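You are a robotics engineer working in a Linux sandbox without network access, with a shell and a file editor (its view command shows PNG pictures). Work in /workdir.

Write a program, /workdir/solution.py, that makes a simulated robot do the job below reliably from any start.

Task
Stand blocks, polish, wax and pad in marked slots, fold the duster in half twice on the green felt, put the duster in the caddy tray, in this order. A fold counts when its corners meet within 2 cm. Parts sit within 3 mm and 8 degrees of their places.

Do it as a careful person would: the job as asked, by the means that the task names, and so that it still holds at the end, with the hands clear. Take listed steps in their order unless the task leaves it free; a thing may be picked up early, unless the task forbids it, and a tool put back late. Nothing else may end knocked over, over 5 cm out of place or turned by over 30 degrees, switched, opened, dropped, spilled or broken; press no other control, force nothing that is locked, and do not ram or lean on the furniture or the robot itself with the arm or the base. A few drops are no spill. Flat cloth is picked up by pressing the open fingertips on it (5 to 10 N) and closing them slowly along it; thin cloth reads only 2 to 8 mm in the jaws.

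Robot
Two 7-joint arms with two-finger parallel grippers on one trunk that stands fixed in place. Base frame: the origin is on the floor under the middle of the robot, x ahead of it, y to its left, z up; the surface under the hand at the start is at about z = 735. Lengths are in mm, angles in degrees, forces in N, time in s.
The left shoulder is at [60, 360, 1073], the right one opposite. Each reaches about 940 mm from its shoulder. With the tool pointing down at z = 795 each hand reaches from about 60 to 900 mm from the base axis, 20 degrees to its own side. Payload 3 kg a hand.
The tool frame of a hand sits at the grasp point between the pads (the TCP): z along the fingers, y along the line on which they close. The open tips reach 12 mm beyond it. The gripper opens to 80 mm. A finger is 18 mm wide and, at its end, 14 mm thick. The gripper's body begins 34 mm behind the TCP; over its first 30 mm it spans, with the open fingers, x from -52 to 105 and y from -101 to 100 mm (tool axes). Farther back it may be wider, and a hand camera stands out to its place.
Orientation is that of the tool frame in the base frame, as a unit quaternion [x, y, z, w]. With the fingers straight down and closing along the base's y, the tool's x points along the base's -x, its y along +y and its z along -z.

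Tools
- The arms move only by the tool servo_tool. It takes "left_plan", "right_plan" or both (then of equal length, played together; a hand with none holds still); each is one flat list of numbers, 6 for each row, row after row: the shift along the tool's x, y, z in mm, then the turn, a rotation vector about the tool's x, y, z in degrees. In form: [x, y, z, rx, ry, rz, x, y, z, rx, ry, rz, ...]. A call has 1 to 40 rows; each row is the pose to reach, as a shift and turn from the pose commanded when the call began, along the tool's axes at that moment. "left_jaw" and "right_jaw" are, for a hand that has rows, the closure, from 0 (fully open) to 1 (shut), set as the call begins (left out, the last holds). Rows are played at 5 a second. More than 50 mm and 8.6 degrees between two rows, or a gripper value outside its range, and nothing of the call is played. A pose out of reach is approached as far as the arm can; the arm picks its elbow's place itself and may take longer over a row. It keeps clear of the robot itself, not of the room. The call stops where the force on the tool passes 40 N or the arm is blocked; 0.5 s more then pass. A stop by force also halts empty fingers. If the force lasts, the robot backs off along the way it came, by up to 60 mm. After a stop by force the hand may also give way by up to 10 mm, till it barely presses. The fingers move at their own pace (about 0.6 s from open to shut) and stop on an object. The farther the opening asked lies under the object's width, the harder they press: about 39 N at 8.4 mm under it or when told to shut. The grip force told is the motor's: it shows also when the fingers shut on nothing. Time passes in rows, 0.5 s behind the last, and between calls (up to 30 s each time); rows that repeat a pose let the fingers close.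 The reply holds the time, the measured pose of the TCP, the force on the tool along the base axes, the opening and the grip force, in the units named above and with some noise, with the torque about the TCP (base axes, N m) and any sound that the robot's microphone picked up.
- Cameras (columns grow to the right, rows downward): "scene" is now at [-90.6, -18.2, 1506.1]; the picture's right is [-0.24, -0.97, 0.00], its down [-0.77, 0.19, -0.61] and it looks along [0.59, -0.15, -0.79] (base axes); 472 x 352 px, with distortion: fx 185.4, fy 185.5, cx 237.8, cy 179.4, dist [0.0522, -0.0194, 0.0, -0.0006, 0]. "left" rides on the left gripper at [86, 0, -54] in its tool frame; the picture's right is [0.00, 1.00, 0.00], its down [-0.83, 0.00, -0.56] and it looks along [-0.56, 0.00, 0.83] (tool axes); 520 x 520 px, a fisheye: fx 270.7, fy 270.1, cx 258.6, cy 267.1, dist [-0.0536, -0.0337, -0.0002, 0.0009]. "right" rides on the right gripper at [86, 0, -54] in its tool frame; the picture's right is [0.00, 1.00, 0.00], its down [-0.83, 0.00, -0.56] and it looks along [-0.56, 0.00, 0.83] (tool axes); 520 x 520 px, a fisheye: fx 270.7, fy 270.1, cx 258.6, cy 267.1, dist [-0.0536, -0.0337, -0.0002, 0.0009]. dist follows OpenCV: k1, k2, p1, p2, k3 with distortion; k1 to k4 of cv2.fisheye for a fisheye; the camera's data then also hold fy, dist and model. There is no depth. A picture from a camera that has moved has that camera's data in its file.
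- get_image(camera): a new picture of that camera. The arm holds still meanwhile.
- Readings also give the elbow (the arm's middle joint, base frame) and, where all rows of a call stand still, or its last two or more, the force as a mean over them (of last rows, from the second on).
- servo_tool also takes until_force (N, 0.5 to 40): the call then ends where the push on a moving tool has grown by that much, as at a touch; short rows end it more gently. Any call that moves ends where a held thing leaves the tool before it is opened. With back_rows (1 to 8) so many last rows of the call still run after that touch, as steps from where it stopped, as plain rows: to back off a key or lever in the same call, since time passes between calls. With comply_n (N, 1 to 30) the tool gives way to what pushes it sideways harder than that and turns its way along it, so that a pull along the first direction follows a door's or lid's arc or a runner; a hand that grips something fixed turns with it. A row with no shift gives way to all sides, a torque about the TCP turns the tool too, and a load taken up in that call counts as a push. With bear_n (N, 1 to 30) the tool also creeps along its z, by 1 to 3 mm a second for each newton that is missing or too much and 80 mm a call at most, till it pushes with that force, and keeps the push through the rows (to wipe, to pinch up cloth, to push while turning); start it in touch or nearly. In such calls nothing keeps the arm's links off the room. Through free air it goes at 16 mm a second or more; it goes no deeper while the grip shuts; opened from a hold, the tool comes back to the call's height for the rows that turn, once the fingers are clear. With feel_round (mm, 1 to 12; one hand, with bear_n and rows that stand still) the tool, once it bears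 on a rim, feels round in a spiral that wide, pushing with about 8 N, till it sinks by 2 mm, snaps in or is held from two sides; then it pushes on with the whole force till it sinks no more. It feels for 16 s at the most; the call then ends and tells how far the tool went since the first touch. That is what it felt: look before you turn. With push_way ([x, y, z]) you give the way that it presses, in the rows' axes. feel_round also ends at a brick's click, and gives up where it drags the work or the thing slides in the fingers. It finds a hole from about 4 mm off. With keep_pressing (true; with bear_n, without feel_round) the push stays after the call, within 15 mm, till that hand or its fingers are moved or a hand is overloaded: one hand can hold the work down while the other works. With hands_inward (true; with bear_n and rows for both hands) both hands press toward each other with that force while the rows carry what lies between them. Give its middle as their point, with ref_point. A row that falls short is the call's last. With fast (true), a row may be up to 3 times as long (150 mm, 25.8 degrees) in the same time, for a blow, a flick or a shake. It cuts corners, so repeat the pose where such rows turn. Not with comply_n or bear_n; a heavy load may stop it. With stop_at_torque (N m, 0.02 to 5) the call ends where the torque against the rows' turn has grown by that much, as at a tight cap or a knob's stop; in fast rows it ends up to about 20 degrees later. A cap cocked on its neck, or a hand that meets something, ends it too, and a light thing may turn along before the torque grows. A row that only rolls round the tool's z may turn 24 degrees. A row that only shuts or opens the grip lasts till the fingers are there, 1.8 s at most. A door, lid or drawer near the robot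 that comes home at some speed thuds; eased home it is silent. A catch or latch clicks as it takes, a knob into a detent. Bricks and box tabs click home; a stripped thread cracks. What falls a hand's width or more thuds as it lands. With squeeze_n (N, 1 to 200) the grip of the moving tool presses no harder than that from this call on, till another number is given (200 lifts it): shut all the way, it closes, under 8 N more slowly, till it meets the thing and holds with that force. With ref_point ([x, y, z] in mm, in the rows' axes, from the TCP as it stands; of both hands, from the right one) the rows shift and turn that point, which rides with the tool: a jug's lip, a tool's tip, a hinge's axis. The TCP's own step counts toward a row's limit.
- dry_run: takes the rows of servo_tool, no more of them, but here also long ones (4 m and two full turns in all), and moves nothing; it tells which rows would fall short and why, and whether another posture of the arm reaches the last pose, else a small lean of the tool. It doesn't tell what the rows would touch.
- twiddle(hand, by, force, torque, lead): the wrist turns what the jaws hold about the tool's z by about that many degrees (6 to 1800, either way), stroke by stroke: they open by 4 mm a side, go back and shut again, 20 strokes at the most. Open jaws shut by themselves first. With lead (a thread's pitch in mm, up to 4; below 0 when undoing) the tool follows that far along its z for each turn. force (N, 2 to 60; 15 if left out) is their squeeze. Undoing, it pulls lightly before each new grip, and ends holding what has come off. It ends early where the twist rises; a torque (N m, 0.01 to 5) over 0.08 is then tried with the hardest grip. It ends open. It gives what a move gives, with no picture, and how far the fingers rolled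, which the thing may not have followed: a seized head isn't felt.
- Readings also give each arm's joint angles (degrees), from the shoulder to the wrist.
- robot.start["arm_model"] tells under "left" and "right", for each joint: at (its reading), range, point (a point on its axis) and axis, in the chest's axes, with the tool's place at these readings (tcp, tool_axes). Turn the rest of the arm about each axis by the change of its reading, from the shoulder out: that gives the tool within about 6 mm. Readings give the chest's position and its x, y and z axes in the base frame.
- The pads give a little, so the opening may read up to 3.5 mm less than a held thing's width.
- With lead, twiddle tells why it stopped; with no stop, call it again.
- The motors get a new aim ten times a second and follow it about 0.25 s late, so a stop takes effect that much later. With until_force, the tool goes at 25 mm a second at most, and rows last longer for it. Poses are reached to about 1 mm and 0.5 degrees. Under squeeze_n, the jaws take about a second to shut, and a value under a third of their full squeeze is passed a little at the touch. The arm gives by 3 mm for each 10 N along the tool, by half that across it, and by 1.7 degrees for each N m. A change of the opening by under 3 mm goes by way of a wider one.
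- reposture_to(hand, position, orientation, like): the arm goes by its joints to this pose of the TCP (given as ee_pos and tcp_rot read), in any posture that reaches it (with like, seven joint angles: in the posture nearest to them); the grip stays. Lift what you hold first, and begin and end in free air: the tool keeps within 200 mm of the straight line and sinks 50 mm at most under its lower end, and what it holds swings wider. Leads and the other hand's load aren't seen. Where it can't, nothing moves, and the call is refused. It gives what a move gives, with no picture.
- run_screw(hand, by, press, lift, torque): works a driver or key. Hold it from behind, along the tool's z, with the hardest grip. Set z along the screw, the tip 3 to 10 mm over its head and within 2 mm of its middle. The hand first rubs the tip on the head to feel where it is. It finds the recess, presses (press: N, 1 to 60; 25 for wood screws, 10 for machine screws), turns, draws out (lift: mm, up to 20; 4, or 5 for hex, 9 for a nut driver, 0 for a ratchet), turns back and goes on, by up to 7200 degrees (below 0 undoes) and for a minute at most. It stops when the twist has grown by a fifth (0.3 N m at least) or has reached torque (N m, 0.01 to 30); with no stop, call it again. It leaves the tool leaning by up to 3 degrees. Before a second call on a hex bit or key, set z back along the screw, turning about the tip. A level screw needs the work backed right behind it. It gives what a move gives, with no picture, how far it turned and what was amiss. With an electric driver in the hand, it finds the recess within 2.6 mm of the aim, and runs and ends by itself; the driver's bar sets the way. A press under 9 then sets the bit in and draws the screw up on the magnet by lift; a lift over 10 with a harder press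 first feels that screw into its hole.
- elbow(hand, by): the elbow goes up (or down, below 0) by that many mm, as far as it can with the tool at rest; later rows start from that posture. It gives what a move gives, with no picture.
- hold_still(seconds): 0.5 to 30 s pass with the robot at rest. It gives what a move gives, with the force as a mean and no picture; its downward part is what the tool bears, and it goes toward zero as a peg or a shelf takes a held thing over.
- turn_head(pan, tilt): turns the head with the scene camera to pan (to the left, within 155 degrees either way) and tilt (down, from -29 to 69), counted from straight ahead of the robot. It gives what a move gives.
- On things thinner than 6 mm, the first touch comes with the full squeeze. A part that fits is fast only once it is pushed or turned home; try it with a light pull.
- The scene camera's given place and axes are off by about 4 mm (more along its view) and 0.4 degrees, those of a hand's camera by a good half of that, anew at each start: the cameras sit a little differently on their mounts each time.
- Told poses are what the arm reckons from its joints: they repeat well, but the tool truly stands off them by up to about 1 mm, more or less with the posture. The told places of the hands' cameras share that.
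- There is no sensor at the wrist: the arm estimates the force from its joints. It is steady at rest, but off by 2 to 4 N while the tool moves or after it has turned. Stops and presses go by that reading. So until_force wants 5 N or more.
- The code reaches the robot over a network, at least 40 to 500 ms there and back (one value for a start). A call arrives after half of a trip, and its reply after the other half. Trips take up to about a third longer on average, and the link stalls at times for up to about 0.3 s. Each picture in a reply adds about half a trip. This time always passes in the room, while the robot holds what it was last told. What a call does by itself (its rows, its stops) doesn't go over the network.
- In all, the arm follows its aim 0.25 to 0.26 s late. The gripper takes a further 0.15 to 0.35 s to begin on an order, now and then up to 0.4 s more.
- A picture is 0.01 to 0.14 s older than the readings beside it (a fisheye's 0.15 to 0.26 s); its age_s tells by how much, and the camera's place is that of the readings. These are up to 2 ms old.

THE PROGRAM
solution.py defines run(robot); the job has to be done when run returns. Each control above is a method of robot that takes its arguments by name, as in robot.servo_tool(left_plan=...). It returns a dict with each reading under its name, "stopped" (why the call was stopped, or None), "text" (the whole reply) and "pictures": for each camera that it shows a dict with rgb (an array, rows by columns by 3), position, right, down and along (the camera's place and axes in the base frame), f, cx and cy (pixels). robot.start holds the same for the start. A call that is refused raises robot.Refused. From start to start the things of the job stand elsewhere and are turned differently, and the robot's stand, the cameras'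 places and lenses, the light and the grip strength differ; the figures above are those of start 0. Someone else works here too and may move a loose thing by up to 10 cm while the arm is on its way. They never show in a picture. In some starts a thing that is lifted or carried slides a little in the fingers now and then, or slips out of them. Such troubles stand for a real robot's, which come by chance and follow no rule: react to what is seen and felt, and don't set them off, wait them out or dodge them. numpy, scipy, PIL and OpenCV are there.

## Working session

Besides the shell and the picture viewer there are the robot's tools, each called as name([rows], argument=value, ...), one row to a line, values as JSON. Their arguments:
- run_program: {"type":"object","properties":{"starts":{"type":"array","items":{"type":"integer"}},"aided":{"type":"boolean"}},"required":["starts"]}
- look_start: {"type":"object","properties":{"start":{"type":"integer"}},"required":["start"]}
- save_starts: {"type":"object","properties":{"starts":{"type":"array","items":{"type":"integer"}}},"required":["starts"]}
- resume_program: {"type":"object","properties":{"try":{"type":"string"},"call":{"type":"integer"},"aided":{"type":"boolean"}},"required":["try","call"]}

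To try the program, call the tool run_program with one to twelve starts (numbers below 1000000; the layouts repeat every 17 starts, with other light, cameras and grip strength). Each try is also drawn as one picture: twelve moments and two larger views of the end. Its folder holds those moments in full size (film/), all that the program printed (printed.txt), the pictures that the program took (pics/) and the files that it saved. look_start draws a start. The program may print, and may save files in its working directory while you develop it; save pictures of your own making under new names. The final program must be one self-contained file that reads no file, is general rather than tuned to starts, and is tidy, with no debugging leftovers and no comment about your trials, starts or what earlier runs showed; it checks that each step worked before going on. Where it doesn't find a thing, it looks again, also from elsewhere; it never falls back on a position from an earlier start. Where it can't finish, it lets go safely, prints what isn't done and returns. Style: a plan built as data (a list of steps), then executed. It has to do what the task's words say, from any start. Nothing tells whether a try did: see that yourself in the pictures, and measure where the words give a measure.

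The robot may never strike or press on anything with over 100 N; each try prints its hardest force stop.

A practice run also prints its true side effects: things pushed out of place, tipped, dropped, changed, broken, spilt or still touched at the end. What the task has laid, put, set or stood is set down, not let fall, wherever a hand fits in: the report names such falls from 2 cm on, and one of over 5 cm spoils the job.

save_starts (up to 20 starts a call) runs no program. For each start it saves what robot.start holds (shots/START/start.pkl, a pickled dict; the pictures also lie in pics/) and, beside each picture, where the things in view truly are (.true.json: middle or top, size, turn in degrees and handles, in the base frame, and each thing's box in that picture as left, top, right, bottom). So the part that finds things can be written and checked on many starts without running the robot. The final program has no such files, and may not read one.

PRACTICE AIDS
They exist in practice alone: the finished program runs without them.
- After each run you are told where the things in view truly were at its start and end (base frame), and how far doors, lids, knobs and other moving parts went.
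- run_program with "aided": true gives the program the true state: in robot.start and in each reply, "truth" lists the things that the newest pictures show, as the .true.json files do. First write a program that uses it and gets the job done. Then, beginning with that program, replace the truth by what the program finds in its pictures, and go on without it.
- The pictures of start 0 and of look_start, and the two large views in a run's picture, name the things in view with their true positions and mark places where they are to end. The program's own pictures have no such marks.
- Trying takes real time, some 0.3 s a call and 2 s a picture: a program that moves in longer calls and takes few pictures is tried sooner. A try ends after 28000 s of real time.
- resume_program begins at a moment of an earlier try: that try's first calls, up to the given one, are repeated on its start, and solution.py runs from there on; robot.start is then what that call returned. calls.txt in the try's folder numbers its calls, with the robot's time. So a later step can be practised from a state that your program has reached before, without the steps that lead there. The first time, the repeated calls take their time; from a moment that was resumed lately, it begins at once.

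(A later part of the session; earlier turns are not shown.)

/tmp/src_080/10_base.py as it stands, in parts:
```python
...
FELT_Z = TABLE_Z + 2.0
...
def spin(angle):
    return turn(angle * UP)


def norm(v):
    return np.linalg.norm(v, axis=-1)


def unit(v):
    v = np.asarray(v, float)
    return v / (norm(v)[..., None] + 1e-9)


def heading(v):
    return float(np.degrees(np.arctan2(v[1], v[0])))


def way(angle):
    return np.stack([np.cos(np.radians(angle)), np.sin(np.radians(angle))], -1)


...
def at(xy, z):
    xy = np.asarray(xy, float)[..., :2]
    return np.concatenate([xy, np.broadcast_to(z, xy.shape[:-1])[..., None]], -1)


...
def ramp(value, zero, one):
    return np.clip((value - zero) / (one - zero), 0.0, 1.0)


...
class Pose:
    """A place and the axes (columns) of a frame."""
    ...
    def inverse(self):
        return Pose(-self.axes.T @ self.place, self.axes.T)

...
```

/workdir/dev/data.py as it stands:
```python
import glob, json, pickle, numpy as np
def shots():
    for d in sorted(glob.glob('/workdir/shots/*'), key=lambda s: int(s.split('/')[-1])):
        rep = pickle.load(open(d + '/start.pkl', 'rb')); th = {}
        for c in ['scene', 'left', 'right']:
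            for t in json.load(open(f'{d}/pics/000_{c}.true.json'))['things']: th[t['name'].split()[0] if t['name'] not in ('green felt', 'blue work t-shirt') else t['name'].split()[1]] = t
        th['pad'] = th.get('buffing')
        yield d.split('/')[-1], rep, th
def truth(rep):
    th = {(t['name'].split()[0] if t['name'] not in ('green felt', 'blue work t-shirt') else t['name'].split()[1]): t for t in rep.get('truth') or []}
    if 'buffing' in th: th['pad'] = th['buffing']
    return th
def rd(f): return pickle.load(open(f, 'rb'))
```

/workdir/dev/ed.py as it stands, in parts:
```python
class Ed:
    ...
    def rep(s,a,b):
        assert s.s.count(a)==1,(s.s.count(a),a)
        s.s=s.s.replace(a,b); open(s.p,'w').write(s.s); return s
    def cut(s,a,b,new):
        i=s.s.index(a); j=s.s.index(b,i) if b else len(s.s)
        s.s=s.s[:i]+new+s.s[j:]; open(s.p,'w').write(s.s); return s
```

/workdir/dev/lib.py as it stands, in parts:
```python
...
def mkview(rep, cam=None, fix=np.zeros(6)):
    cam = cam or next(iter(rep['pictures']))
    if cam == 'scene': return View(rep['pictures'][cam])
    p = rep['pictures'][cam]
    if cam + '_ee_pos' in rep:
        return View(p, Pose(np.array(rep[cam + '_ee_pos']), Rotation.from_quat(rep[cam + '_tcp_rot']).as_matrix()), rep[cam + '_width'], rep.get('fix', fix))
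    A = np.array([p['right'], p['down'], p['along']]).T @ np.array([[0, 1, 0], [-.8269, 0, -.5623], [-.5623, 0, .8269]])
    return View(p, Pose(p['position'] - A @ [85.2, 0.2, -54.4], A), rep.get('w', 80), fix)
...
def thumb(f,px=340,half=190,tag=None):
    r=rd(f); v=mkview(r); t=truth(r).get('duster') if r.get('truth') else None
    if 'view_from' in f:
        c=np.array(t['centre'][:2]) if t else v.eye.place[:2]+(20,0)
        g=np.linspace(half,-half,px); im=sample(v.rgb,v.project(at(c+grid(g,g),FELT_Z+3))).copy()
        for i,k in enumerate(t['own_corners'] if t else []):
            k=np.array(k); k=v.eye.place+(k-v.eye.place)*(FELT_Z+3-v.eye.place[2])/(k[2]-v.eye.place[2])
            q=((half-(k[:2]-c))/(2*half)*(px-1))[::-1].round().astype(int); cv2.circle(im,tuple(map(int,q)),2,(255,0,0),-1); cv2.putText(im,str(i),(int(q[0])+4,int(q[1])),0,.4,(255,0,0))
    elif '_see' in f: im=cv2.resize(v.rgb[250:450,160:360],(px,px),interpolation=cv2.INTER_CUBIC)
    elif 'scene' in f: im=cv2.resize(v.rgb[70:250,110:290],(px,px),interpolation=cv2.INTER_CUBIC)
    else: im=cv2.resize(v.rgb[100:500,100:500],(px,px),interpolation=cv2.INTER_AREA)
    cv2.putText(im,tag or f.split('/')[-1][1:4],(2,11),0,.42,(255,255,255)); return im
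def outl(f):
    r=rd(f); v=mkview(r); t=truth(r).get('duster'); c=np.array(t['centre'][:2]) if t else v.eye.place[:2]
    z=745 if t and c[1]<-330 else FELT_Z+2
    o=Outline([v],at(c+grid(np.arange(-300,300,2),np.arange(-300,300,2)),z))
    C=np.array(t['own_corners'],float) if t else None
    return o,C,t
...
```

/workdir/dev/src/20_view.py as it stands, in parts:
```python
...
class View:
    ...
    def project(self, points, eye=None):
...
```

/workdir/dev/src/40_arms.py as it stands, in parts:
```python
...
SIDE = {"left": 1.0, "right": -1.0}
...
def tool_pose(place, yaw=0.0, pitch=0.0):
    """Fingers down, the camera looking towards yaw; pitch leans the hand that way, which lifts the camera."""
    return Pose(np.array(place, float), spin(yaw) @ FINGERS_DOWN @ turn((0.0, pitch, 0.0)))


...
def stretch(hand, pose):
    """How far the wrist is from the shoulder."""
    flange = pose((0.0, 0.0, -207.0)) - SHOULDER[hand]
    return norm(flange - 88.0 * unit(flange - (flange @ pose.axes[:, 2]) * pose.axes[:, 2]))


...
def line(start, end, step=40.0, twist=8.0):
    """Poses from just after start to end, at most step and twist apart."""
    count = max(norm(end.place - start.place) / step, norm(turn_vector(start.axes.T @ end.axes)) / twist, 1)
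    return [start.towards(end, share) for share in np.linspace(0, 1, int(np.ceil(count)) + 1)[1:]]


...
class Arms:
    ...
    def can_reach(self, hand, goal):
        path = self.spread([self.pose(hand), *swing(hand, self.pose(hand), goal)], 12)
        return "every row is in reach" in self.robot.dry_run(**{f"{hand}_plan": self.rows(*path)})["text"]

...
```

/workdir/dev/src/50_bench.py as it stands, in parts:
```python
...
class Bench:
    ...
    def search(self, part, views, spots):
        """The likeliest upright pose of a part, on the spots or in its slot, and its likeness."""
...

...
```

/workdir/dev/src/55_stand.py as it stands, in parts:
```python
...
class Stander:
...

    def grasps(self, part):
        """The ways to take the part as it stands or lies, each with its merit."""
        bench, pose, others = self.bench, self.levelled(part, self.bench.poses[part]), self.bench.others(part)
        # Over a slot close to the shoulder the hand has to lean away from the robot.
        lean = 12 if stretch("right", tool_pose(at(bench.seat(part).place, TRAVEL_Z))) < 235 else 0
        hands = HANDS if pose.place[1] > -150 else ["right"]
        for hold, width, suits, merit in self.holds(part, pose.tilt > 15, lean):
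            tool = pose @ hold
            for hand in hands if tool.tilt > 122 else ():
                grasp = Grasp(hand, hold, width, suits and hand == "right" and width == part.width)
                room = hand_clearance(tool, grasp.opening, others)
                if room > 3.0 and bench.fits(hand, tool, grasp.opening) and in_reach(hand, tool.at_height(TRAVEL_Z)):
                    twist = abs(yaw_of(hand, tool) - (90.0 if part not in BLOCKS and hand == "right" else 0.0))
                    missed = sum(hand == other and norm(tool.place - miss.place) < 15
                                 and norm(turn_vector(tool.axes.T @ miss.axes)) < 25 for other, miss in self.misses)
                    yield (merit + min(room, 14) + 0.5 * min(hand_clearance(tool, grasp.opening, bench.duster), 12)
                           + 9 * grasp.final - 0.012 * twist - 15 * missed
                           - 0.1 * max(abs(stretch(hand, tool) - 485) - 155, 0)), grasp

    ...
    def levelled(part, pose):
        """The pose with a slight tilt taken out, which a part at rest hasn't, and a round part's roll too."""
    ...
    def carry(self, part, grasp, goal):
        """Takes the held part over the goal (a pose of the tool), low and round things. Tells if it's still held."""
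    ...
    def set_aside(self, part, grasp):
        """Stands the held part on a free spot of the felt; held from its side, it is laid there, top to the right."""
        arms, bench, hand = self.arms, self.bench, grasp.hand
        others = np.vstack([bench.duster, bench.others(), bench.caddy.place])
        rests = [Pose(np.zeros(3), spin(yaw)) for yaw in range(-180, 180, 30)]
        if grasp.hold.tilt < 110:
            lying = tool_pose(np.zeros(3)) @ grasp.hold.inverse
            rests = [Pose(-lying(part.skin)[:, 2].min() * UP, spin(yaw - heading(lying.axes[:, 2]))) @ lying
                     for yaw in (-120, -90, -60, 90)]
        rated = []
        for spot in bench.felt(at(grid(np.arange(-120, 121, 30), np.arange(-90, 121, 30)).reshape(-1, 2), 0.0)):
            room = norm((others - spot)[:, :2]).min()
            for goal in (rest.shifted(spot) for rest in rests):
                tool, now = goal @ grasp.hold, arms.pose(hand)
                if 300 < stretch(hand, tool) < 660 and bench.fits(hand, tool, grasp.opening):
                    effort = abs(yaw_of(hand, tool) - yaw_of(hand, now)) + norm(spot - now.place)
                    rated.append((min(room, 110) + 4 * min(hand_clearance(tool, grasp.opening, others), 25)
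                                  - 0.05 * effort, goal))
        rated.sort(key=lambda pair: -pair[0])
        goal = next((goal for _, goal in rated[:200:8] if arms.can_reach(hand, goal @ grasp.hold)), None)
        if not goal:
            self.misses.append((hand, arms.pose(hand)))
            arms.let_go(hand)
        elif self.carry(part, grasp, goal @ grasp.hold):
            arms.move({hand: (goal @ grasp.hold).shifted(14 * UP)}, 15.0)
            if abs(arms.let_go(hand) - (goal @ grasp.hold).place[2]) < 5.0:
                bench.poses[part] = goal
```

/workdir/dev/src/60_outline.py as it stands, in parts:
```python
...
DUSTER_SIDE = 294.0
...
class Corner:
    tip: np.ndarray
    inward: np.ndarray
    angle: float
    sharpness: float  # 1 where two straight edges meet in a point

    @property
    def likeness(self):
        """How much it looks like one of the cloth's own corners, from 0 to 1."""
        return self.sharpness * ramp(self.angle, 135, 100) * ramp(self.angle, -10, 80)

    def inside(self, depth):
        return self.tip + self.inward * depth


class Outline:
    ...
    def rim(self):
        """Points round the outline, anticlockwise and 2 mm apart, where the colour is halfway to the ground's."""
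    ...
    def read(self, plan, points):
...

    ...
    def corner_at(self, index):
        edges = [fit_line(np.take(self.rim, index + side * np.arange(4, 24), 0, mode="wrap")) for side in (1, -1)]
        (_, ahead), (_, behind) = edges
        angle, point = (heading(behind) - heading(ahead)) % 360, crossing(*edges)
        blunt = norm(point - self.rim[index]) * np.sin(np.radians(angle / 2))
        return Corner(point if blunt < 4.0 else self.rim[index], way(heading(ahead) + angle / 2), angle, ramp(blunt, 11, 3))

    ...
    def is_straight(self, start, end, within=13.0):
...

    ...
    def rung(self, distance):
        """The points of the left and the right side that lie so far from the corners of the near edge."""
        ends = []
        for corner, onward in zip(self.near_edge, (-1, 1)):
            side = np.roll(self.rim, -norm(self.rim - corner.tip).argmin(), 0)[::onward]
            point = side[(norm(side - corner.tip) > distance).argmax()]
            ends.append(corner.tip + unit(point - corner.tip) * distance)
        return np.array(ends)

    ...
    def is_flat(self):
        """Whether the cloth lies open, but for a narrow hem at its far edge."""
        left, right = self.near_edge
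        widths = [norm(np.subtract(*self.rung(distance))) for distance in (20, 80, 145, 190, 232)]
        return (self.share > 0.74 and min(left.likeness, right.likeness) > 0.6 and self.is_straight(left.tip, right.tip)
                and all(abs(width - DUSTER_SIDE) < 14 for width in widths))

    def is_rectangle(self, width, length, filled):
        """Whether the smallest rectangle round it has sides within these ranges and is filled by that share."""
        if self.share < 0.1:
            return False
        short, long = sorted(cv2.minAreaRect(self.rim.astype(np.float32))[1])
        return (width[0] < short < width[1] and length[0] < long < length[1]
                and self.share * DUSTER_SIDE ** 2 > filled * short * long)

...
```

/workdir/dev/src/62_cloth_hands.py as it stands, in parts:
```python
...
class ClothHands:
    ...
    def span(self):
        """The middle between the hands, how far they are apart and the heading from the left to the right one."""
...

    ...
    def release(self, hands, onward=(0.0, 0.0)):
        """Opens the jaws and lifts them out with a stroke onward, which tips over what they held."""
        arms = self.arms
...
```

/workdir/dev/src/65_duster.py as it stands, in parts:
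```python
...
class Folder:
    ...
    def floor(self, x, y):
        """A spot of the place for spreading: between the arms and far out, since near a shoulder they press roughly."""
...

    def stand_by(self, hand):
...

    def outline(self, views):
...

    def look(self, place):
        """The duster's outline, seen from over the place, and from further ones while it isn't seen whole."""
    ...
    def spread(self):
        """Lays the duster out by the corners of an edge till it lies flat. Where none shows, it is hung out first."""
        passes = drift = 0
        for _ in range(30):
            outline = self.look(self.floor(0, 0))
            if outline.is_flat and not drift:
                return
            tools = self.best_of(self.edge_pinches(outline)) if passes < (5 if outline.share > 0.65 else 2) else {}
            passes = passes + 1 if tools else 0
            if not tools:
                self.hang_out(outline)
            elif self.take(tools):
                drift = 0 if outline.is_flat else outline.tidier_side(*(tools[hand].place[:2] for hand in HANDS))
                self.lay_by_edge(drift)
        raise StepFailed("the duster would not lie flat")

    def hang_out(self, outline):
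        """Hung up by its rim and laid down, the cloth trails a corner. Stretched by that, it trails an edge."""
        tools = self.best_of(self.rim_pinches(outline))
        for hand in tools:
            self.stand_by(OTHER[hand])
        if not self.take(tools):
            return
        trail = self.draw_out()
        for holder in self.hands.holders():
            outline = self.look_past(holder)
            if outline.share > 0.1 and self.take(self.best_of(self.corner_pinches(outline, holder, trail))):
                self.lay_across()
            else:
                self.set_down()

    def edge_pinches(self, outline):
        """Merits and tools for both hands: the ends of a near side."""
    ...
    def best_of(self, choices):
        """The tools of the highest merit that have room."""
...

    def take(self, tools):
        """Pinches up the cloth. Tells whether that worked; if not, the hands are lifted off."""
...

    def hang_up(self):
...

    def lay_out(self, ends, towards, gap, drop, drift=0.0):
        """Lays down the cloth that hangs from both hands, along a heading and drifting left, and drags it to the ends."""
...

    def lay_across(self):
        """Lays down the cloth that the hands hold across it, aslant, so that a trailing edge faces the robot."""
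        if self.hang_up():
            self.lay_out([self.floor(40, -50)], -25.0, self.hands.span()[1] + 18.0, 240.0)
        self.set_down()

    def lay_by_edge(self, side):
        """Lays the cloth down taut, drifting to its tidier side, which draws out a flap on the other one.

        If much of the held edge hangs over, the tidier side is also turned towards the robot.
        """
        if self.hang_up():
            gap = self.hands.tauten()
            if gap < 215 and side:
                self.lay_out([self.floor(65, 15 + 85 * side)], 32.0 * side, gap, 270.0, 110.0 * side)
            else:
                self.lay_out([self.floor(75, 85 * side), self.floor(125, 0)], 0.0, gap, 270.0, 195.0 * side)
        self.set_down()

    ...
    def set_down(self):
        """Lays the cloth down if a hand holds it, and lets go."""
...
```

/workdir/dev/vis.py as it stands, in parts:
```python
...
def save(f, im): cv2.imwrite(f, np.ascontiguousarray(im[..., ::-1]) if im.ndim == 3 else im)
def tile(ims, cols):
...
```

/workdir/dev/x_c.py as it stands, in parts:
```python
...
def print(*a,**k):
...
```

View /tmp/m.png

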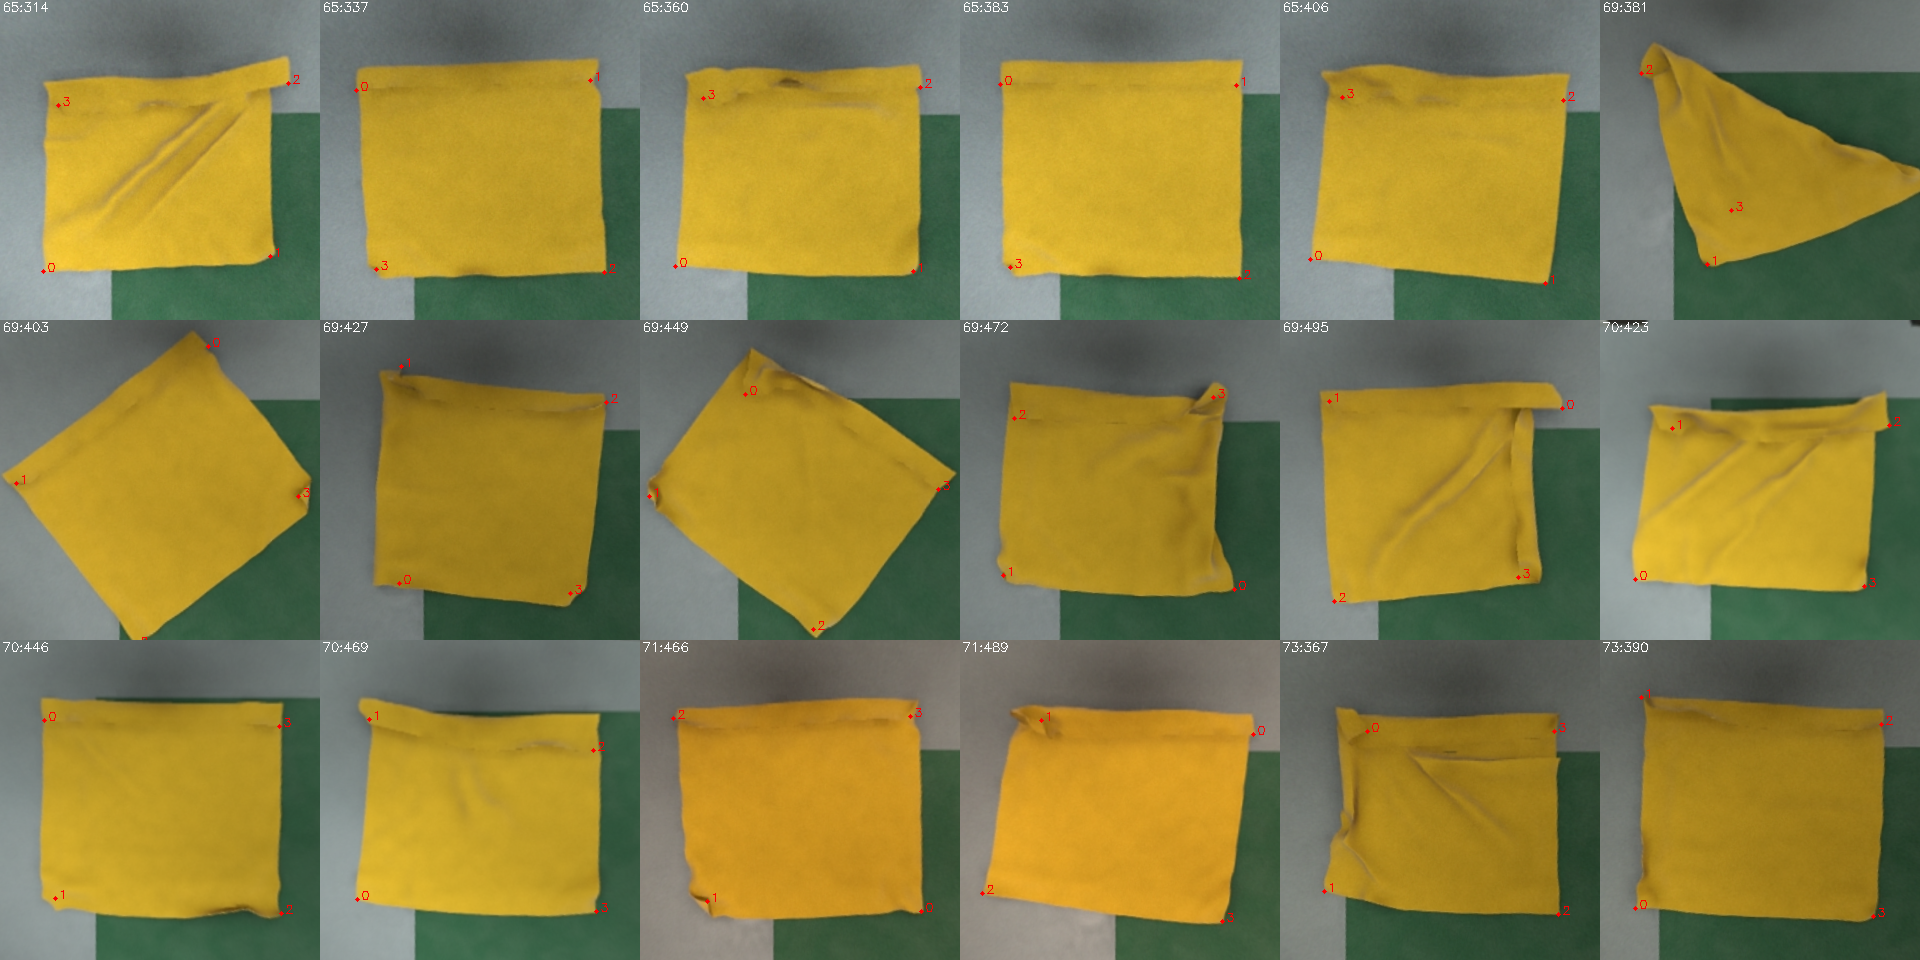

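```bash
cd /workdir/dev && cat > kn.py <<'E'
"""kn.py RUN start:call:corner ...  close-ups of true corners"""
import glob,sys
from lib import *
ims=[]
for a in sys.argv[2:]:
    s,k,c=map(int,a.split(':')); r=rd(glob.glob('/workdir/runs/%s_start%d/p%03d_*'%(sys.argv[1],s,k))[0]); v=mkview(r); C=np.array(truth(r)['duster']['own_corners'][c],float)
    p=v.project(C[None])[0]; im=cv2.resize(cv2.getRectSubPix(np.ascontiguousarray(v.rgb).astype(np.uint8),(60,60),tuple(map(float,p))),None,fx=4,fy=4,interpolation=cv2.INTER_CUBIC)
    cv2.circle(im,(120,120),2,(255,0,0),-1); cv2.putText(im,a+' z%d'%C[2],(2,12),0,.5,(255,255,255)); ims.append(im)
save('/tmp/m.png',tile(ims,8))
E
python3 kn.py 095 65:179:3 65:218:3 65:254:3 65:290:3 65:314:3 65:337:3 65:383:3 65:452:3  70:248:1 70:284:1 70:321:1 70:364:1 70:381:1 70:400:1 70:446:1 70:469:1 71:227:1 71:264:1 71:296:1 71:318:1 71:364:1 71:386:1 71:408:1 71:466:1 69:255:3 69:280:3 69:302:3 69:345:3 69:403:3 74:413:3 74:436:3 74:484:3
```

```text
(no output)
```

View /tmp/m.png

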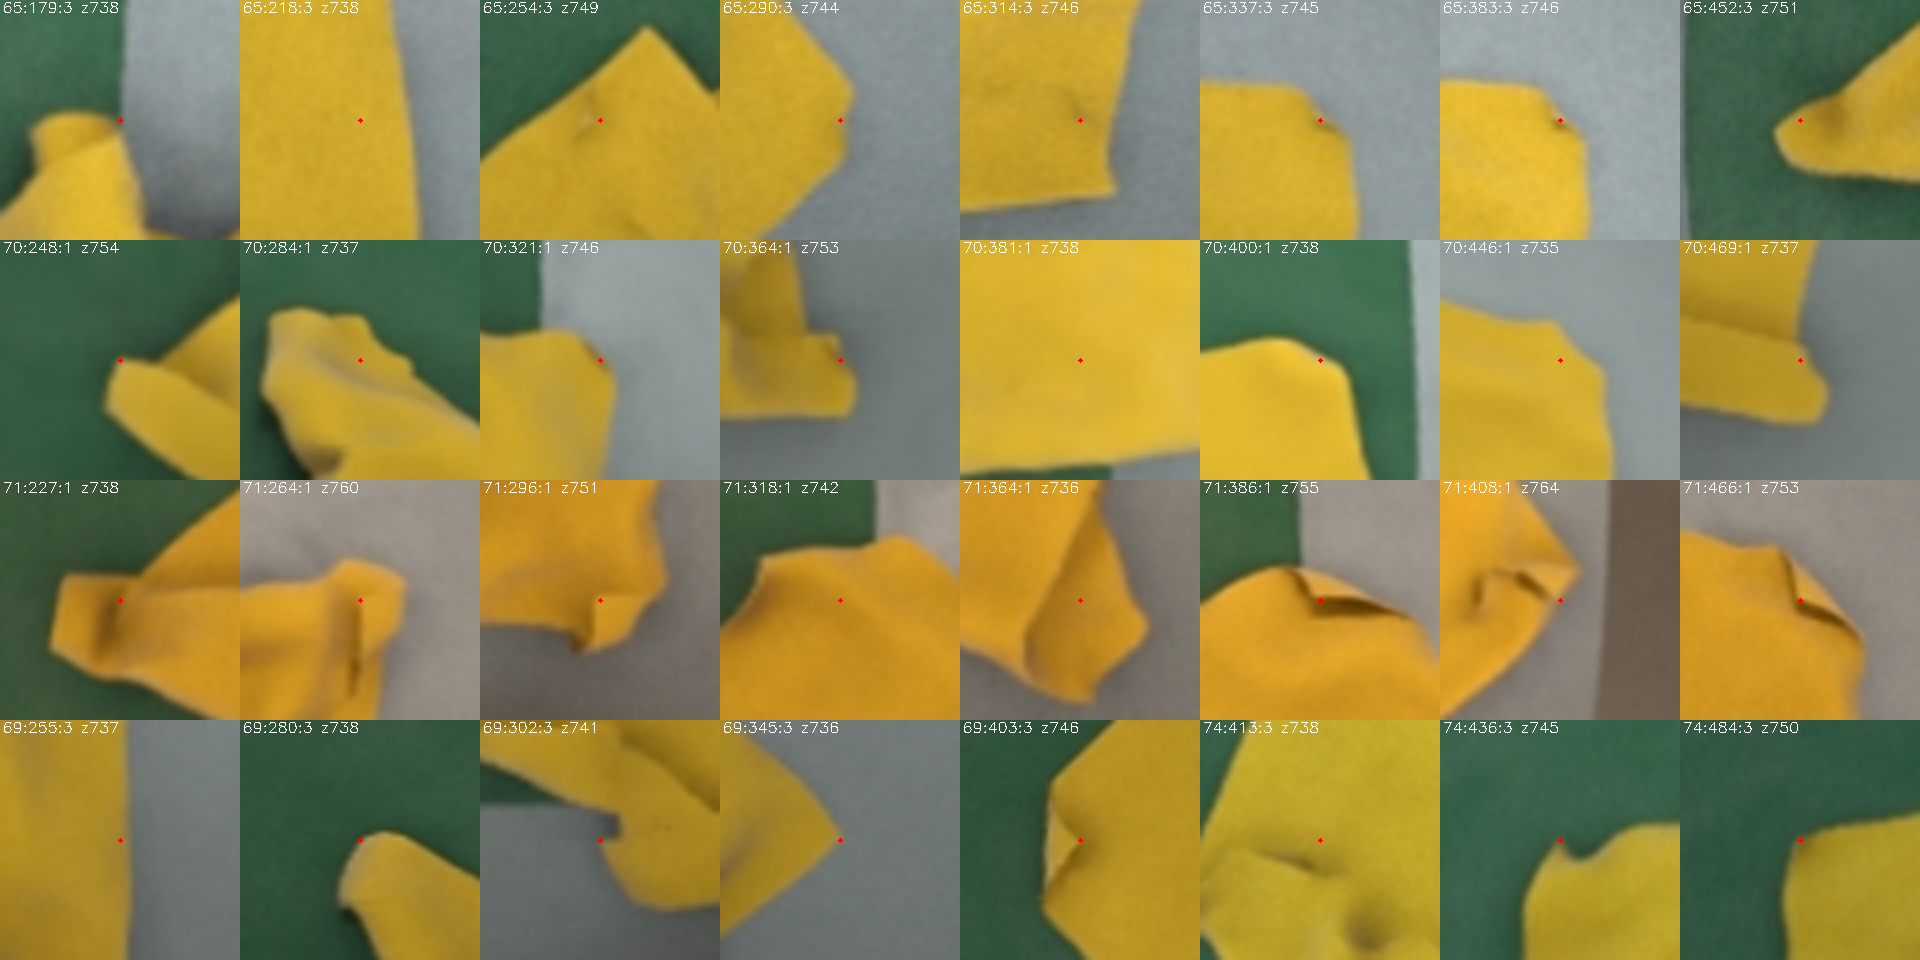

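```bash
cd /workdir/dev && cat sl.sh; ./sl.sh ../runs/095_start72 165 250 "" | cut -c1-210 | head -50; grep -h "force" ../runs/095_start7[23]/log.txt | cut -c1-230
```

```text
#!/bin/bash
# short log: sl.sh RUN from to [grep]
grep -v "track_caddy\|touch \[\]\|survey ()\|measure_hold\|measure_caddy\|carry.*> True\|can_reach.*True\|unwind" /workdir/runs/$1/log.txt | awk -F'[[ ]' -v a=${2:-0} -v b=${3:-9999} '$2>=a && $2<=b' | grep -E "${4:-.}" | sed -E 's/ [0-9]+s w[0-9]+\]/]/; s/ block//g; s/, \(V(, V)*\), arr//; s/-> None//; s/, 0\.([0-9][0-9])\)/ s\1/; s/\.[0-9]*//g; s/  +/ /g; s/\[ /[/g; s/left the tool.*/left/; s/foot \[[^]]*\] //; s/, /,/g' | cut -c1-${W:-150} | uniq -f1 -w50
[167] check_seated (orange,V) P([342 -435 742] [0 0 0]) TRUE [343,-435,773] yaw 90 tilt 0
[167] >> Done: stand the sandings in their slots
[169] recheck (polish,V) P([421 239 735] [0 -0 -0]) TRUE [421,239,782] yaw 91 tilt 0
[172] pick (polish,G(right w36 True up [-0 0 ])) -> True TRUE [422,240,782] yaw 91 tilt 0
[173] stop: row 34 (right hand): LEFT [] [432 -284 852] 20/0N [-4 -22 -22 151 -11 50 -18] [-15 -1 27 160 1 20 -80]
[175] carry (polish,G(right w20 True up [-0 0 ]),P([422 -357 831] [-127 127 0])) -> False TRUE [435,-211,784] yaw 93 tilt 0
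[189] search (polish) -> (P([434 -210 737 ] [0 0 -0]) s74 TRUE [435,-211,784] yaw 93 tilt 0
[189] search (wax) -> (P([534 170 735 ] [0 0 0]) s66 TRUE [535,171,762] yaw -102 tilt 0
[189] search (pad) -> (P([351 27 737 ] [0 0 0]) s77 TRUE [352,28,775] yaw 10 tilt 0
[191] recheck (polish,V) P([435 -210 737] [-0 -0 -0]) TRUE [435,-211,784] yaw 93 tilt 0
[194] pick (polish,G(right w36 True up [-0 -0])) -> True TRUE [435,-211,784] yaw 93 tilt 0
[202] try_slot (polish,G(right w36 True up [-0 -0]),(0,0)) -> True TRUE [422,-358,790] yaw 93 tilt 0
[207] check_seated (polish,V) P([421 -357 743 ] [-0 -0 -0]) TRUE [421,-357,790] yaw 93 tilt 0
[207] >> Done: stand the polish in its slot
[209] recheck (wax,V) P([535 171 735 ] [-0 -0 0 ]) TRUE [535,171,762] yaw -102 tilt 0
[212] pick (wax,G(right w44 True up [0 -0])) -> True TRUE [535,171,762] yaw -102 tilt 0
[213] stop: row 37 (right hand): LEFT [] [478 -404 830] 0/34N [-8 -20 -19 150 -8 50 -21] [-46 11 36 152 -20 20 -81]
[214] carry (wax,G(right w44 True up [0 -0]),P([421 -435 813 ] [127 -127 0])) -> False TRUE [502,-382,763] yaw -180 tilt 90
[230] search (wax) -> (P([680 178 735 ] [0 0 0]) s09 TRUE [502,-382,763] yaw -180 tilt 90
[230] search (pad) -> (P([352 27 737 ] [0 0 0]) s77 TRUE [352,28,775] yaw 10 tilt 0
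[230] hunt (wax) -> (P([502 -354 763 ] [69 69 -69]) s59 TRUE [502,-382,763] yaw -180 tilt 90
[232] recheck (wax,V) P([502 -354 763] [68 69 -69]) TRUE [502,-382,763] yaw -180 tilt 90
[235] pick (wax,G(right w54 False up [-0 57])) -> True TRUE [502,-380,763] yaw 175 tilt 91
[241] set_aside (wax,G(right w54 False up [-0 57])) TRUE [498,-198,759] yaw 180 tilt 90
[243] recheck (wax,V) P([498 -170 759] [69 -69 70 ]) TRUE [498,-198,759] yaw 180 tilt 90
[246] pick (wax,G(right w44 False up [57 -0])) -> True TRUE [498,-198,759] yaw -178 tilt 90
[393 717s w715]    stop: row 3 (right hand): force 40 N [] [ 504. -196.  793.] 0.0/30N [-10 -21 -16 150  -8  50 -21] [  7  21  11 142 -14  17 -59]
[530 1007s w1170]    stop: row 5 (right hand): force 40 N [] [563. 134. 749.] 44.2/0N [405. -42. 751.] 43.5/0N [ 10  36  13 123 -20  22 -93] [ 13  31  23 137 -42  18  24]
[532 1010s w1179]    stop: row 1 (right hand): force 40 N [] [564. 133. 748.] 27.5/0N [405. -42. 751.] 27.5/0N [ 10  36  12 123 -20  23 -93] [ 13  31  23 138 -41  18  24]
[539 1026s w1212]    stop: row 5 (right hand): force 40 N [] [405. -41. 751.] 44.5/0N [ 10  36  13 123 -20  23 -93] [ 13  31  23 137 -41  18  24]
[540 1028s w1217]    stop: row 1 (right hand): force 40 N [] [404. -41. 751.] 35.4/0N [ 10  36  13 123 -20  23 -93] [ 13  31  23 137 -41  18  24]
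[541 1030s w1222]    stop: row 1 (right hand): force 40 N [] [404. -41. 751.] 28.6/0N [ 10  36  13 123 -20  23 -93] [ 13  31  23 138 -41  18  24]
[549 1045s w1251]    stop: row 5 (right hand): force 40 N [] [406. -42. 751.] 44.5/0N [ 10  36  13 123 -20  23 -93] [ 13  31  23 137 -41  18  24]
[550 1047s w1255]    stop: row 1 (right hand): force 40 N [] [406. -42. 751.] 34.3/0N [ 10  36  13 123 -20  23 -93] [ 13  31  23 138 -41  18  24]
[551 1048s w1258]    stop: row 1 (right hand): force 40 N [] [405. -42. 752.] 29.2/0N [ 10  36  13 123 -20  23 -93] [ 13  31  23 138 -41  18  24]
[552 1051s w1263]    stop: row 1 (right hand): force 40 N [] [404. -42. 751.] 22.4/0N [ 10  36  13 123 -20  23 -93] [ 13  31  23 138 -41  18  24]
[555 1055s w1272]    stop: row 2 (right hand): force 40 N [] [404. -42. 751.] 6.5/0N [ 10  36  13 123 -20  23 -93] [ 13  31  23 138 -41  18  24]
[505 1141s w2192]    stop: row 7 (left hand): force 45 N [] [522.  45. 824.] 1.4/32N [ 34  26   1 124  -2  32 -11] [  7 -21 -35 151 -16  48 -16]
[521 1175s w2260]    stop: row 6 (left hand): force 44 N [] [520.  42. 799.] 2.4/32N [ 595. -121.  815.] 1.8/32N [ 35  28   0 125  -1  27 -23] [ 15  30   9 119  -9  31 -91]
[528 1188s w2292]    stop: row 5 (right hand): force 41 N [] [ 526.  -60. 1017.] 1.8/32N [  6 -26 -11 159  -7  48   0] [ 16   5  16 121   0  55 -90]
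[529 1190s w2296]    stop: row 4 (right hand): force 40 N [] [ 486.  -24. 1032.] 1.4/32N [  6 -26 -11 159  -7  48   0] [ 19   2  19 122   1  57 -89]
[530 1192s w2301]    stop: row 4 (right hand): force 42 N [] [ 458.    2. 1050.] 0.0/25N [  6 -26 -11 159  -7  48   0] [ 21   0  21 121   1  59 -88]
```

```bash
cd /workdir/dev && W=135 ./sl.sh ../runs/095_start72 247 490 "pick|set_aside|stop|nudge|hunt|>>" | head -40; W=170 ./sl.sh ../runs/095_start73 449 507 "shut|stop|reach"
```

```text
[252] set_aside (wax,G(right w44 False up [57 -0])) TRUE [497,-182,759] yaw -180 tilt 90
[257] pick (wax,G(right w44 False up [57 0])) -> True TRUE [497,-182,759] yaw -180 tilt 90
[263] set_aside (wax,G(right w44 False up [57 0])) TRUE [498,-183,759] yaw 179 tilt 90
[268] pick (wax,G(right w44 False up [57 0])) -> True TRUE [499,-183,759] yaw -179 tilt 90
[274] set_aside (wax,G(right w44 False up [57 0])) TRUE [498,-182,759] yaw -179 tilt 90
[279] pick (wax,G(right w44 False up [57 0 ])) -> True TRUE [498,-182,759] yaw -178 tilt 90
[285] set_aside (wax,G(right w44 False up [57 0 ])) TRUE [497,-182,759] yaw -180 tilt 90
[290] pick (wax,G(right w44 False up [57 0])) -> True TRUE [498,-181,759] yaw -177 tilt 90
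[296] set_aside (wax,G(right w44 False up [57 0])) TRUE [498,-182,759] yaw -179 tilt 90
[301] pick (wax,G(right w44 False up [57 0 ])) -> True TRUE [499,-181,759] yaw -176 tilt 90
[307] set_aside (wax,G(right w44 False up [57 0 ])) TRUE [499,-183,759] yaw -180 tilt 90
[312] pick (wax,G(right w44 False up [57 -0])) -> True TRUE [500,-183,759] yaw -179 tilt 90
[318] set_aside (wax,G(right w44 False up [57 -0])) TRUE [498,-183,759] yaw 180 tilt 90
[323] pick (wax,G(right w44 False up [57 -0])) -> True TRUE [498,-182,759] yaw -179 tilt 90
[329] set_aside (wax,G(right w44 False up [57 -0])) TRUE [498,-183,759] yaw 180 tilt 90
[334] pick (wax,G(right w44 False up [57 0])) -> True TRUE [498,-183,759] yaw -178 tilt 90
[340] set_aside (wax,G(right w44 False up [57 0])) TRUE [498,-182,759] yaw 180 tilt 90
[345] pick (wax,G(right w44 False up [57 0])) -> True TRUE [499,-182,759] yaw -176 tilt 90
[351] set_aside (wax,G(right w44 False up [57 0])) TRUE [497,-182,759] yaw -179 tilt 90
[351] >> Failed to stand the wax in its slot: the wax would not go into its slot
[358] pick (wax,G(right w44 False up [57 0])) -> True TRUE [498,-181,759] yaw -178 tilt 90
[364] set_aside (wax,G(right w44 False up [57 0])) TRUE [498,-183,759] yaw 180 tilt 90
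[369] pick (wax,G(right w44 False up [57 0])) -> True TRUE [499,-182,759] yaw -180 tilt 90
[375] set_aside (wax,G(right w44 False up [57 0])) TRUE [498,-183,759] yaw 180 tilt 90
[380] pick (wax,G(right w44 False up [57 0])) -> True TRUE [499,-182,759] yaw -179 tilt 90
[386] set_aside (wax,G(right w44 False up [57 0])) TRUE [497,-181,759] yaw -180 tilt 90
[391] pick (wax,G(right w44 False up [57 -0 ])) -> True TRUE [499,-181,759] yaw -178 tilt 90
[393] stop: row 3 (right hand): force 40 N [] [504 -196 793] 0/30N [-10 -21 -16 150 -8 50 -21] [7 21 11 142 -14 17 -59]
[394] set_aside (wax,G(right w44 False up [57 -0 ])) TRUE [504,-184,759] yaw 180 tilt 90
[408] hunt (wax) -> (P([504 -156 759 ] [69 69 -69]) s64 TRUE [504,-184,759] yaw 180 tilt 90
[413] pick (wax,G(right w44 False up [57 -0])) -> True TRUE [505,-184,759] yaw -180 tilt 90
[415] stop: row 10 (right hand): LEFT [] [477 -216 834] 0/30N [-12 -21 -14 150 -6 50 -22] [-10 11 24 151 -30 13 -47]
[416] set_aside (wax,G(right w44 False up [57 -0])) TRUE [524,-186,759] yaw -180 tilt 90
[432] hunt (wax) -> (P([523 -157 759 ] [69 69 -69]) s63 TRUE [524,-186,759] yaw -180 tilt 90
[437] pick (wax,G(right w44 False up [57 -0 ])) -> True TRUE [525,-185,759] yaw -179 tilt 90
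[443] set_aside (wax,G(right w44 False up [57 -0 ])) TRUE [588,-63,759] yaw 180 tilt 90
[448] pick (wax,G(right w44 False up [46 -0])) -> True TRUE [589,-63,759] yaw -180 tilt 90
[454] set_aside (wax,G(right w44 False up [46 -0])) TRUE [589,-79,764] yaw -145 tilt 0
[459] pick (wax,G(right w44 True up [-0 0 ])) -> True TRUE [589,-79,764] yaw -145 tilt 0
[469] >> Done: stand the wax in its slot
[451] reach True [array([0,0,1]),array([-1,0,0])]
[458] shut False ([(0,22),(2,32)],[array([512,16,752]),array([602,-134,751])])
[468] shut False ([(0,24)],[array([511,15,752])])
[479] shut False ([(0,24)],[array([512,15,752])])
[487] reach True [array([0,1,4])]
[494] shut True ([(8,19)],[array([523,35,753])])
[504] shut True ([(2,32)],[array([524,36,752])])
[505] stop: row 7 (left hand): force 45 N [] [522 45 824] 1/32N [34 26 1 124 -2 32 -11] [7 -21 -35 151 -16 48 -16]
[506] stop: row 4 (left hand): LEFT [] [523 41 864] 0/23N [33 21 1 124 -2 36 -11] [7 -21 -35 151 -16 48 -16]
```

```bash
cd /workdir/dev; python3 - <<'E'
from ed import Ed
e=Ed('src/60_outline.py')
e.rep('''    tip: np.ndarray
    inward''','''    tip: np.ndarray
    apex: np.ndarray  # where its edges would meet
    inward''')
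e.rep("return Corner(point if blunt < 4.0 else self.rim[index], way(heading(ahead) + angle / 2), angle, ramp(blunt, 11, 3))",
"""tip = point if blunt < 4.0 else self.rim[index]
        return Corner(tip, point, way(heading(ahead) + angle / 2), angle, ramp(blunt, 11, 3))""")
e.rep('''            point = side[(norm(side - corner.tip) > distance).argmax()]
            ends.append(corner.tip + unit(point - corner.tip) * distance)''','''            point = side[(norm(side - corner.apex) > distance).argmax()]
            ends.append(corner.apex + unit(point - corner.apex) * distance)''')
e.cut('''        widths = [norm(np.subtract(*self.rung''','''    def is_rectangle''','''        widths = [norm(np.subtract(*self.rung(distance))) for distance in (35, 80, 145, 190, 225)]
        return (self.share > 0.74 and max(abs(left.angle - 90), abs(right.angle - 90)) < 22
                and self.is_straight(*np.linspace(left.apex, right.apex, 11)[[1, -2]])
                and all(abs(width - DUSTER_SIDE) < 14 for width in widths))

''')
e=Ed('src/65_duster.py')
e.rep('''            tools = self.best_of(self.edge_pinches(outline)) if passes < (5 if outline.share > 0.65 else 2) else {}
''','''            worthwhile = outline.is_flat or passes < (6 if outline.share > 0.65 else 2)
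            tools = self.best_of(self.edge_pinches(outline)) if worthwhile else {}
''')
e.rep('''                self.lay_across()
            else:''','''                self.lay_across(holder)
            else:''')
e.cut("    def lay_across(self):","    def lay_by_edge",'''    def lay_across(self, first):
        """Lays down the cloth that the hands hold across it, aslant, so that a trailing edge faces the robot."""
        middle, towards = self.floor(40, -50), -25.0
        hung = self.hang_up()
        if hung:
            self.lay_out([middle], towards, self.hands.span()[1] + 18.0, 240.0)
        self.set_down()
        if hung:
            self.open_up(Pose(at(middle + 12 * way(towards), FELT_Z), spin(towards)), SIDE[first])

    def open_up(self, fold, side):
        """Turns the upper half of a doubled cloth over if it covers the edge of the lower half.

        The fold runs along the y of that frame, from one of the cloth's corners towards the given side.
        """
        x, y, _ = min(fold.inverse(at(self.look(self.floor(0, 0)).rim, 0.0)), key=lambda point: point[0])
        if not 165 < -x < 238:
            return
        shorter = max(-x - np.sqrt(DUSTER_SIDE ** 2 - x ** 2), 0.0)
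        radius, y = -x - shorter - 72, y + side * (shorter - 10)
        route = [fold @ tool_pose((share * radius, y, 19 + rise * radius), 90)
                 for share, rise in ((-1, 0), (-0.6, 0.55), (0.1, 0.75), (0.8, 0.45), (1.05, 0))]
        self.stand_by("left")
        if self.take(self.best_of([(0, {"right": route[0]})])):
            all(self.hands.carry({"right": tool}) for tool in route[1:])
            self.hands.release(["right"])

''')
e=Ed('src/55_stand.py')
e.rep('''    def grasps(self, part):
        """The ways to take the part as it stands or lies, each with its merit."""
        bench, pose, others = self.bench, self.levelled(part, self.bench.poses[part]), self.bench.others(part)''','''    def grasps(self, part, pose=None):
        """The ways to take the part as it stands or lies, or would at the pose, each with its merit."""
        bench, pose, others = self.bench, self.levelled(part, pose or self.bench.poses[part]), self.bench.others(part)''')
e.rep('''        goal = next((goal for _, goal in rated[:200:8] if arms.can_reach(hand, goal @ grasp.hold)), None)
''','''        goals = [goal for _, goal in rated[:200:8]]
        handy = (goal for goal in goals if any(later.hold.tilt > 110 for _, later in self.grasps(part, goal)))
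        goal = next((goal for goal in itertools.chain(handy, goals) if arms.can_reach(hand, goal @ grasp.hold)), None)
''')
e.rep('''                    rated.append((min(room, 110) + 4''','''                    rated.append((min(room, 110 if goal.tilt < 45 else 220) + 4''')
E
grep -n "def thumb" -A12 lib.py; cat > f6.py <<'E'
import glob,re,sys
from lib import *
ims=[]
for d in sorted(sum((glob.glob('/workdir/runs/%s_*'%r) for r in sys.argv[1:]),[])):
    L=open(d+'/log.txt').read().split('\n'); felt=np.array(eval(re.search(r"'ERR', (\[.*?\])",'\n'.join(L))[1])); first=True
    for i,l in enumerate(L):
        if 'hang_up True' in l and not any('tauten' in x for x in L[i:i+3]):
            nx=next((x for x in L[i:] if '] look ' in x),None)
            if not nx: continue
            k=int(nx[1:].split()[0]); f=glob.glob(d+'/p%03d_*'%k)[0]; o,C,t=outl(f)
            fold=Pose(at(np.array([min(felt[0]+95,600)+40,-50])+12*way(-25),FELT_Z),spin(-25))
            x,y,_=min(fold.inverse(at(o.rim,0.)),key=lambda p:p[0]); sh=max(-x-np.sqrt(294**2-x*x),0); r,y=-x-sh-72,y+sh-10
            im=thumb(f,215,215,'%s:%d %d %.2f'%(d[-2:],k,-x,o.read(o.creases,o.points).mean())); c=np.array(t['centre'][:2])
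            px=lambda p:tuple(int(v) for v in (107+(c-fold(p)[:2])[::-1]/2))
            cv2.line(im,px((0,-200,0)),px((0,200,0)),(255,255,255))
            if 165<-x<238: cv2.line(im,px((-r-36,y,0)),px((-r+36,y,0)),(0,0,255),3); cv2.circle(im,px((1.05*r,y,0)),3,(0,0,255)); print(fold((1.05*r,y,0)).round(),int(stretch('right',fold@tool_pose((1.05*r,y,19),90))))
            ims.append(im)
save('/tmp/m.png',tile(ims,8))
E
python3 f6.py 095 | tr '\n' ' '
```

```text
18:def thumb(f,px=340,half=190,tag=None):
19-    r=rd(f); v=mkview(r); t=truth(r).get('duster') if r.get('truth') else None
20-    if 'view_from' in f:
21-        c=np.array(t['centre'][:2]) if t else v.eye.place[:2]+(20,0)
22-        g=np.linspace(half,-half,px); im=sample(v.rgb,v.project(at(c+grid(g,g),FELT_Z+3))).copy()
23-        for i,k in enumerate(t['own_corners'] if t else []):
24-            k=np.array(k); k=v.eye.place+(k-v.eye.place)*(FELT_Z+3-v.eye.place[2])/(k[2]-v.eye.place[2])
25-            q=((half-(k[:2]-c))/(2*half)*(px-1))[::-1].round().astype(int); cv2.circle(im,tuple(map(int,q)),2,(255,0,0),-1); cv2.putText(im,str(i),(int(q[0])+4,int(q[1])),0,.4,(255,0,0))
26-    elif '_see' in f: im=cv2.resize(v.rgb[250:450,160:360],(px,px),interpolation=cv2.INTER_CUBIC)
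27-    elif 'scene' in f: im=cv2.resize(v.rgb[70:250,110:290],(px,px),interpolation=cv2.INTER_CUBIC)
28-    else: im=cv2.resize(v.rgb[100:500,100:500],(px,px),interpolation=cv2.INTER_AREA)
29-    cv2.putText(im,tag or f.split('/')[-1][1:4],(2,11),0,.42,(255,255,255)); return im
30-def outl(f):
[749. -91. 737.] 660 [ 729. -202.  737.] 609 [ 765. -137.  737.] 660 [ 724. -125.  737.] 625 [768. -95. 737.] 676 [ 759. -155.  737.] 649 [ 778. -113.  737.] 679 [754. -76. 737.] 670 [763. -98. 737.] 671 [799. -38. 737.] 726 [ 765. -145.  737.] 658 [ 697. -149.  737.] 593 [ 765. -108.  737.] 669 [770. -74. 737.] 686 [767. -78. 737.] 682 [ 734. -137.  737.] 631 
```

View /tmp/m.png

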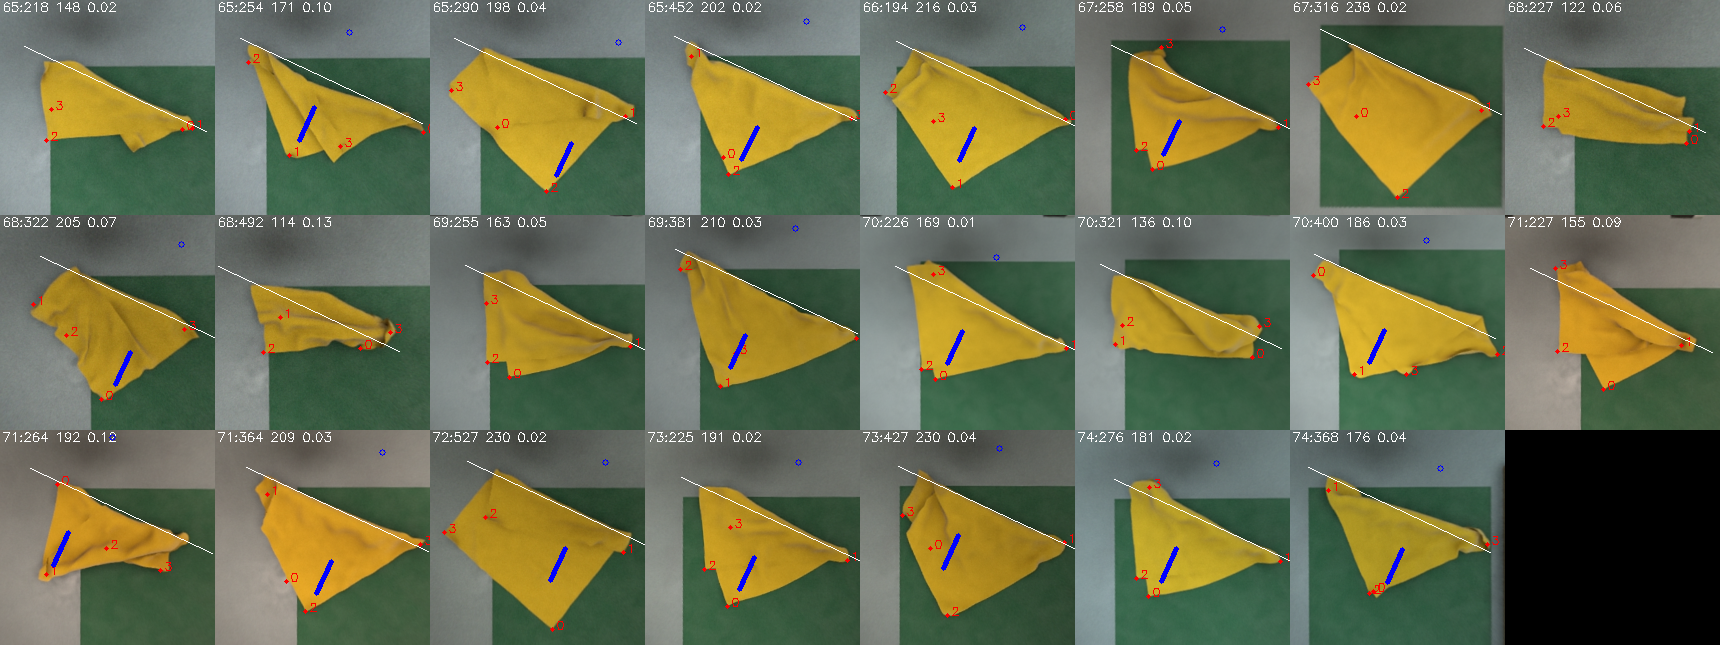

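```bash
cd /workdir/dev && python3 - <<'E'
import glob
from lib import *
def O(s,k): return outl(glob.glob('/workdir/runs/095_start%d/p%03d_*'%(s,k))[0])[0]
print(' '.join('%d:%d=%.2f'%(s,k,O(s,k).share) for s,k in ((65,290),(66,194),(67,316),(68,322),(72,527),(73,427),(69,381),(71,364),(65,452),(70,400),(73,225),(67,258),(69,255),(70,226),(74,276),(74,368),(71,227))))
print(' '.join('%d:%d=%d'%(s,k,O(s,k).is_flat) for s,ks in ((65,(314,337,360,383,406)),(68,(367,412,445)),(69,(403,427,449,472,495)),(70,(423,446,469)),(71,(466,489)),(73,(323,367,390)),(74,(413,436,459,484))) for k in ks))
print(' '.join('%.2f'%(lambda o:o.read(o.creases,o.points).mean())(O(s,k)) for s,k in ((65,179),(66,159),(67,212),(68,189),(69,208),(70,179),(71,180),(72,490),(73,190),(74,209))))
E
```

```text
65:290=0.62 66:194=0.61 67:316=0.66 68:322=0.52 72:527=0.69 73:427=0.57 69:381=0.54 71:364=0.50 65:452=0.47 70:400=0.52 73:225=0.46 67:258=0.45 69:255=0.42 70:226=0.45 74:276=0.43 74:368=0.42 71:227=0.42
65:314=0 65:337=1 65:360=1 65:383=1 65:406=1 68:367=0 68:412=0 68:445=0 69:403=0 69:427=0 69:449=0 69:472=0 69:495=0 70:423=0 70:446=1 70:469=1 71:466=0 71:489=1 73:323=0 73:367=0 73:390=1 74:413=0 74:436=0 74:459=1 74:484=1
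0.25 0.30 0.28 0.20 0.25 0.25 0.28 0.19 0.33 0.22
```

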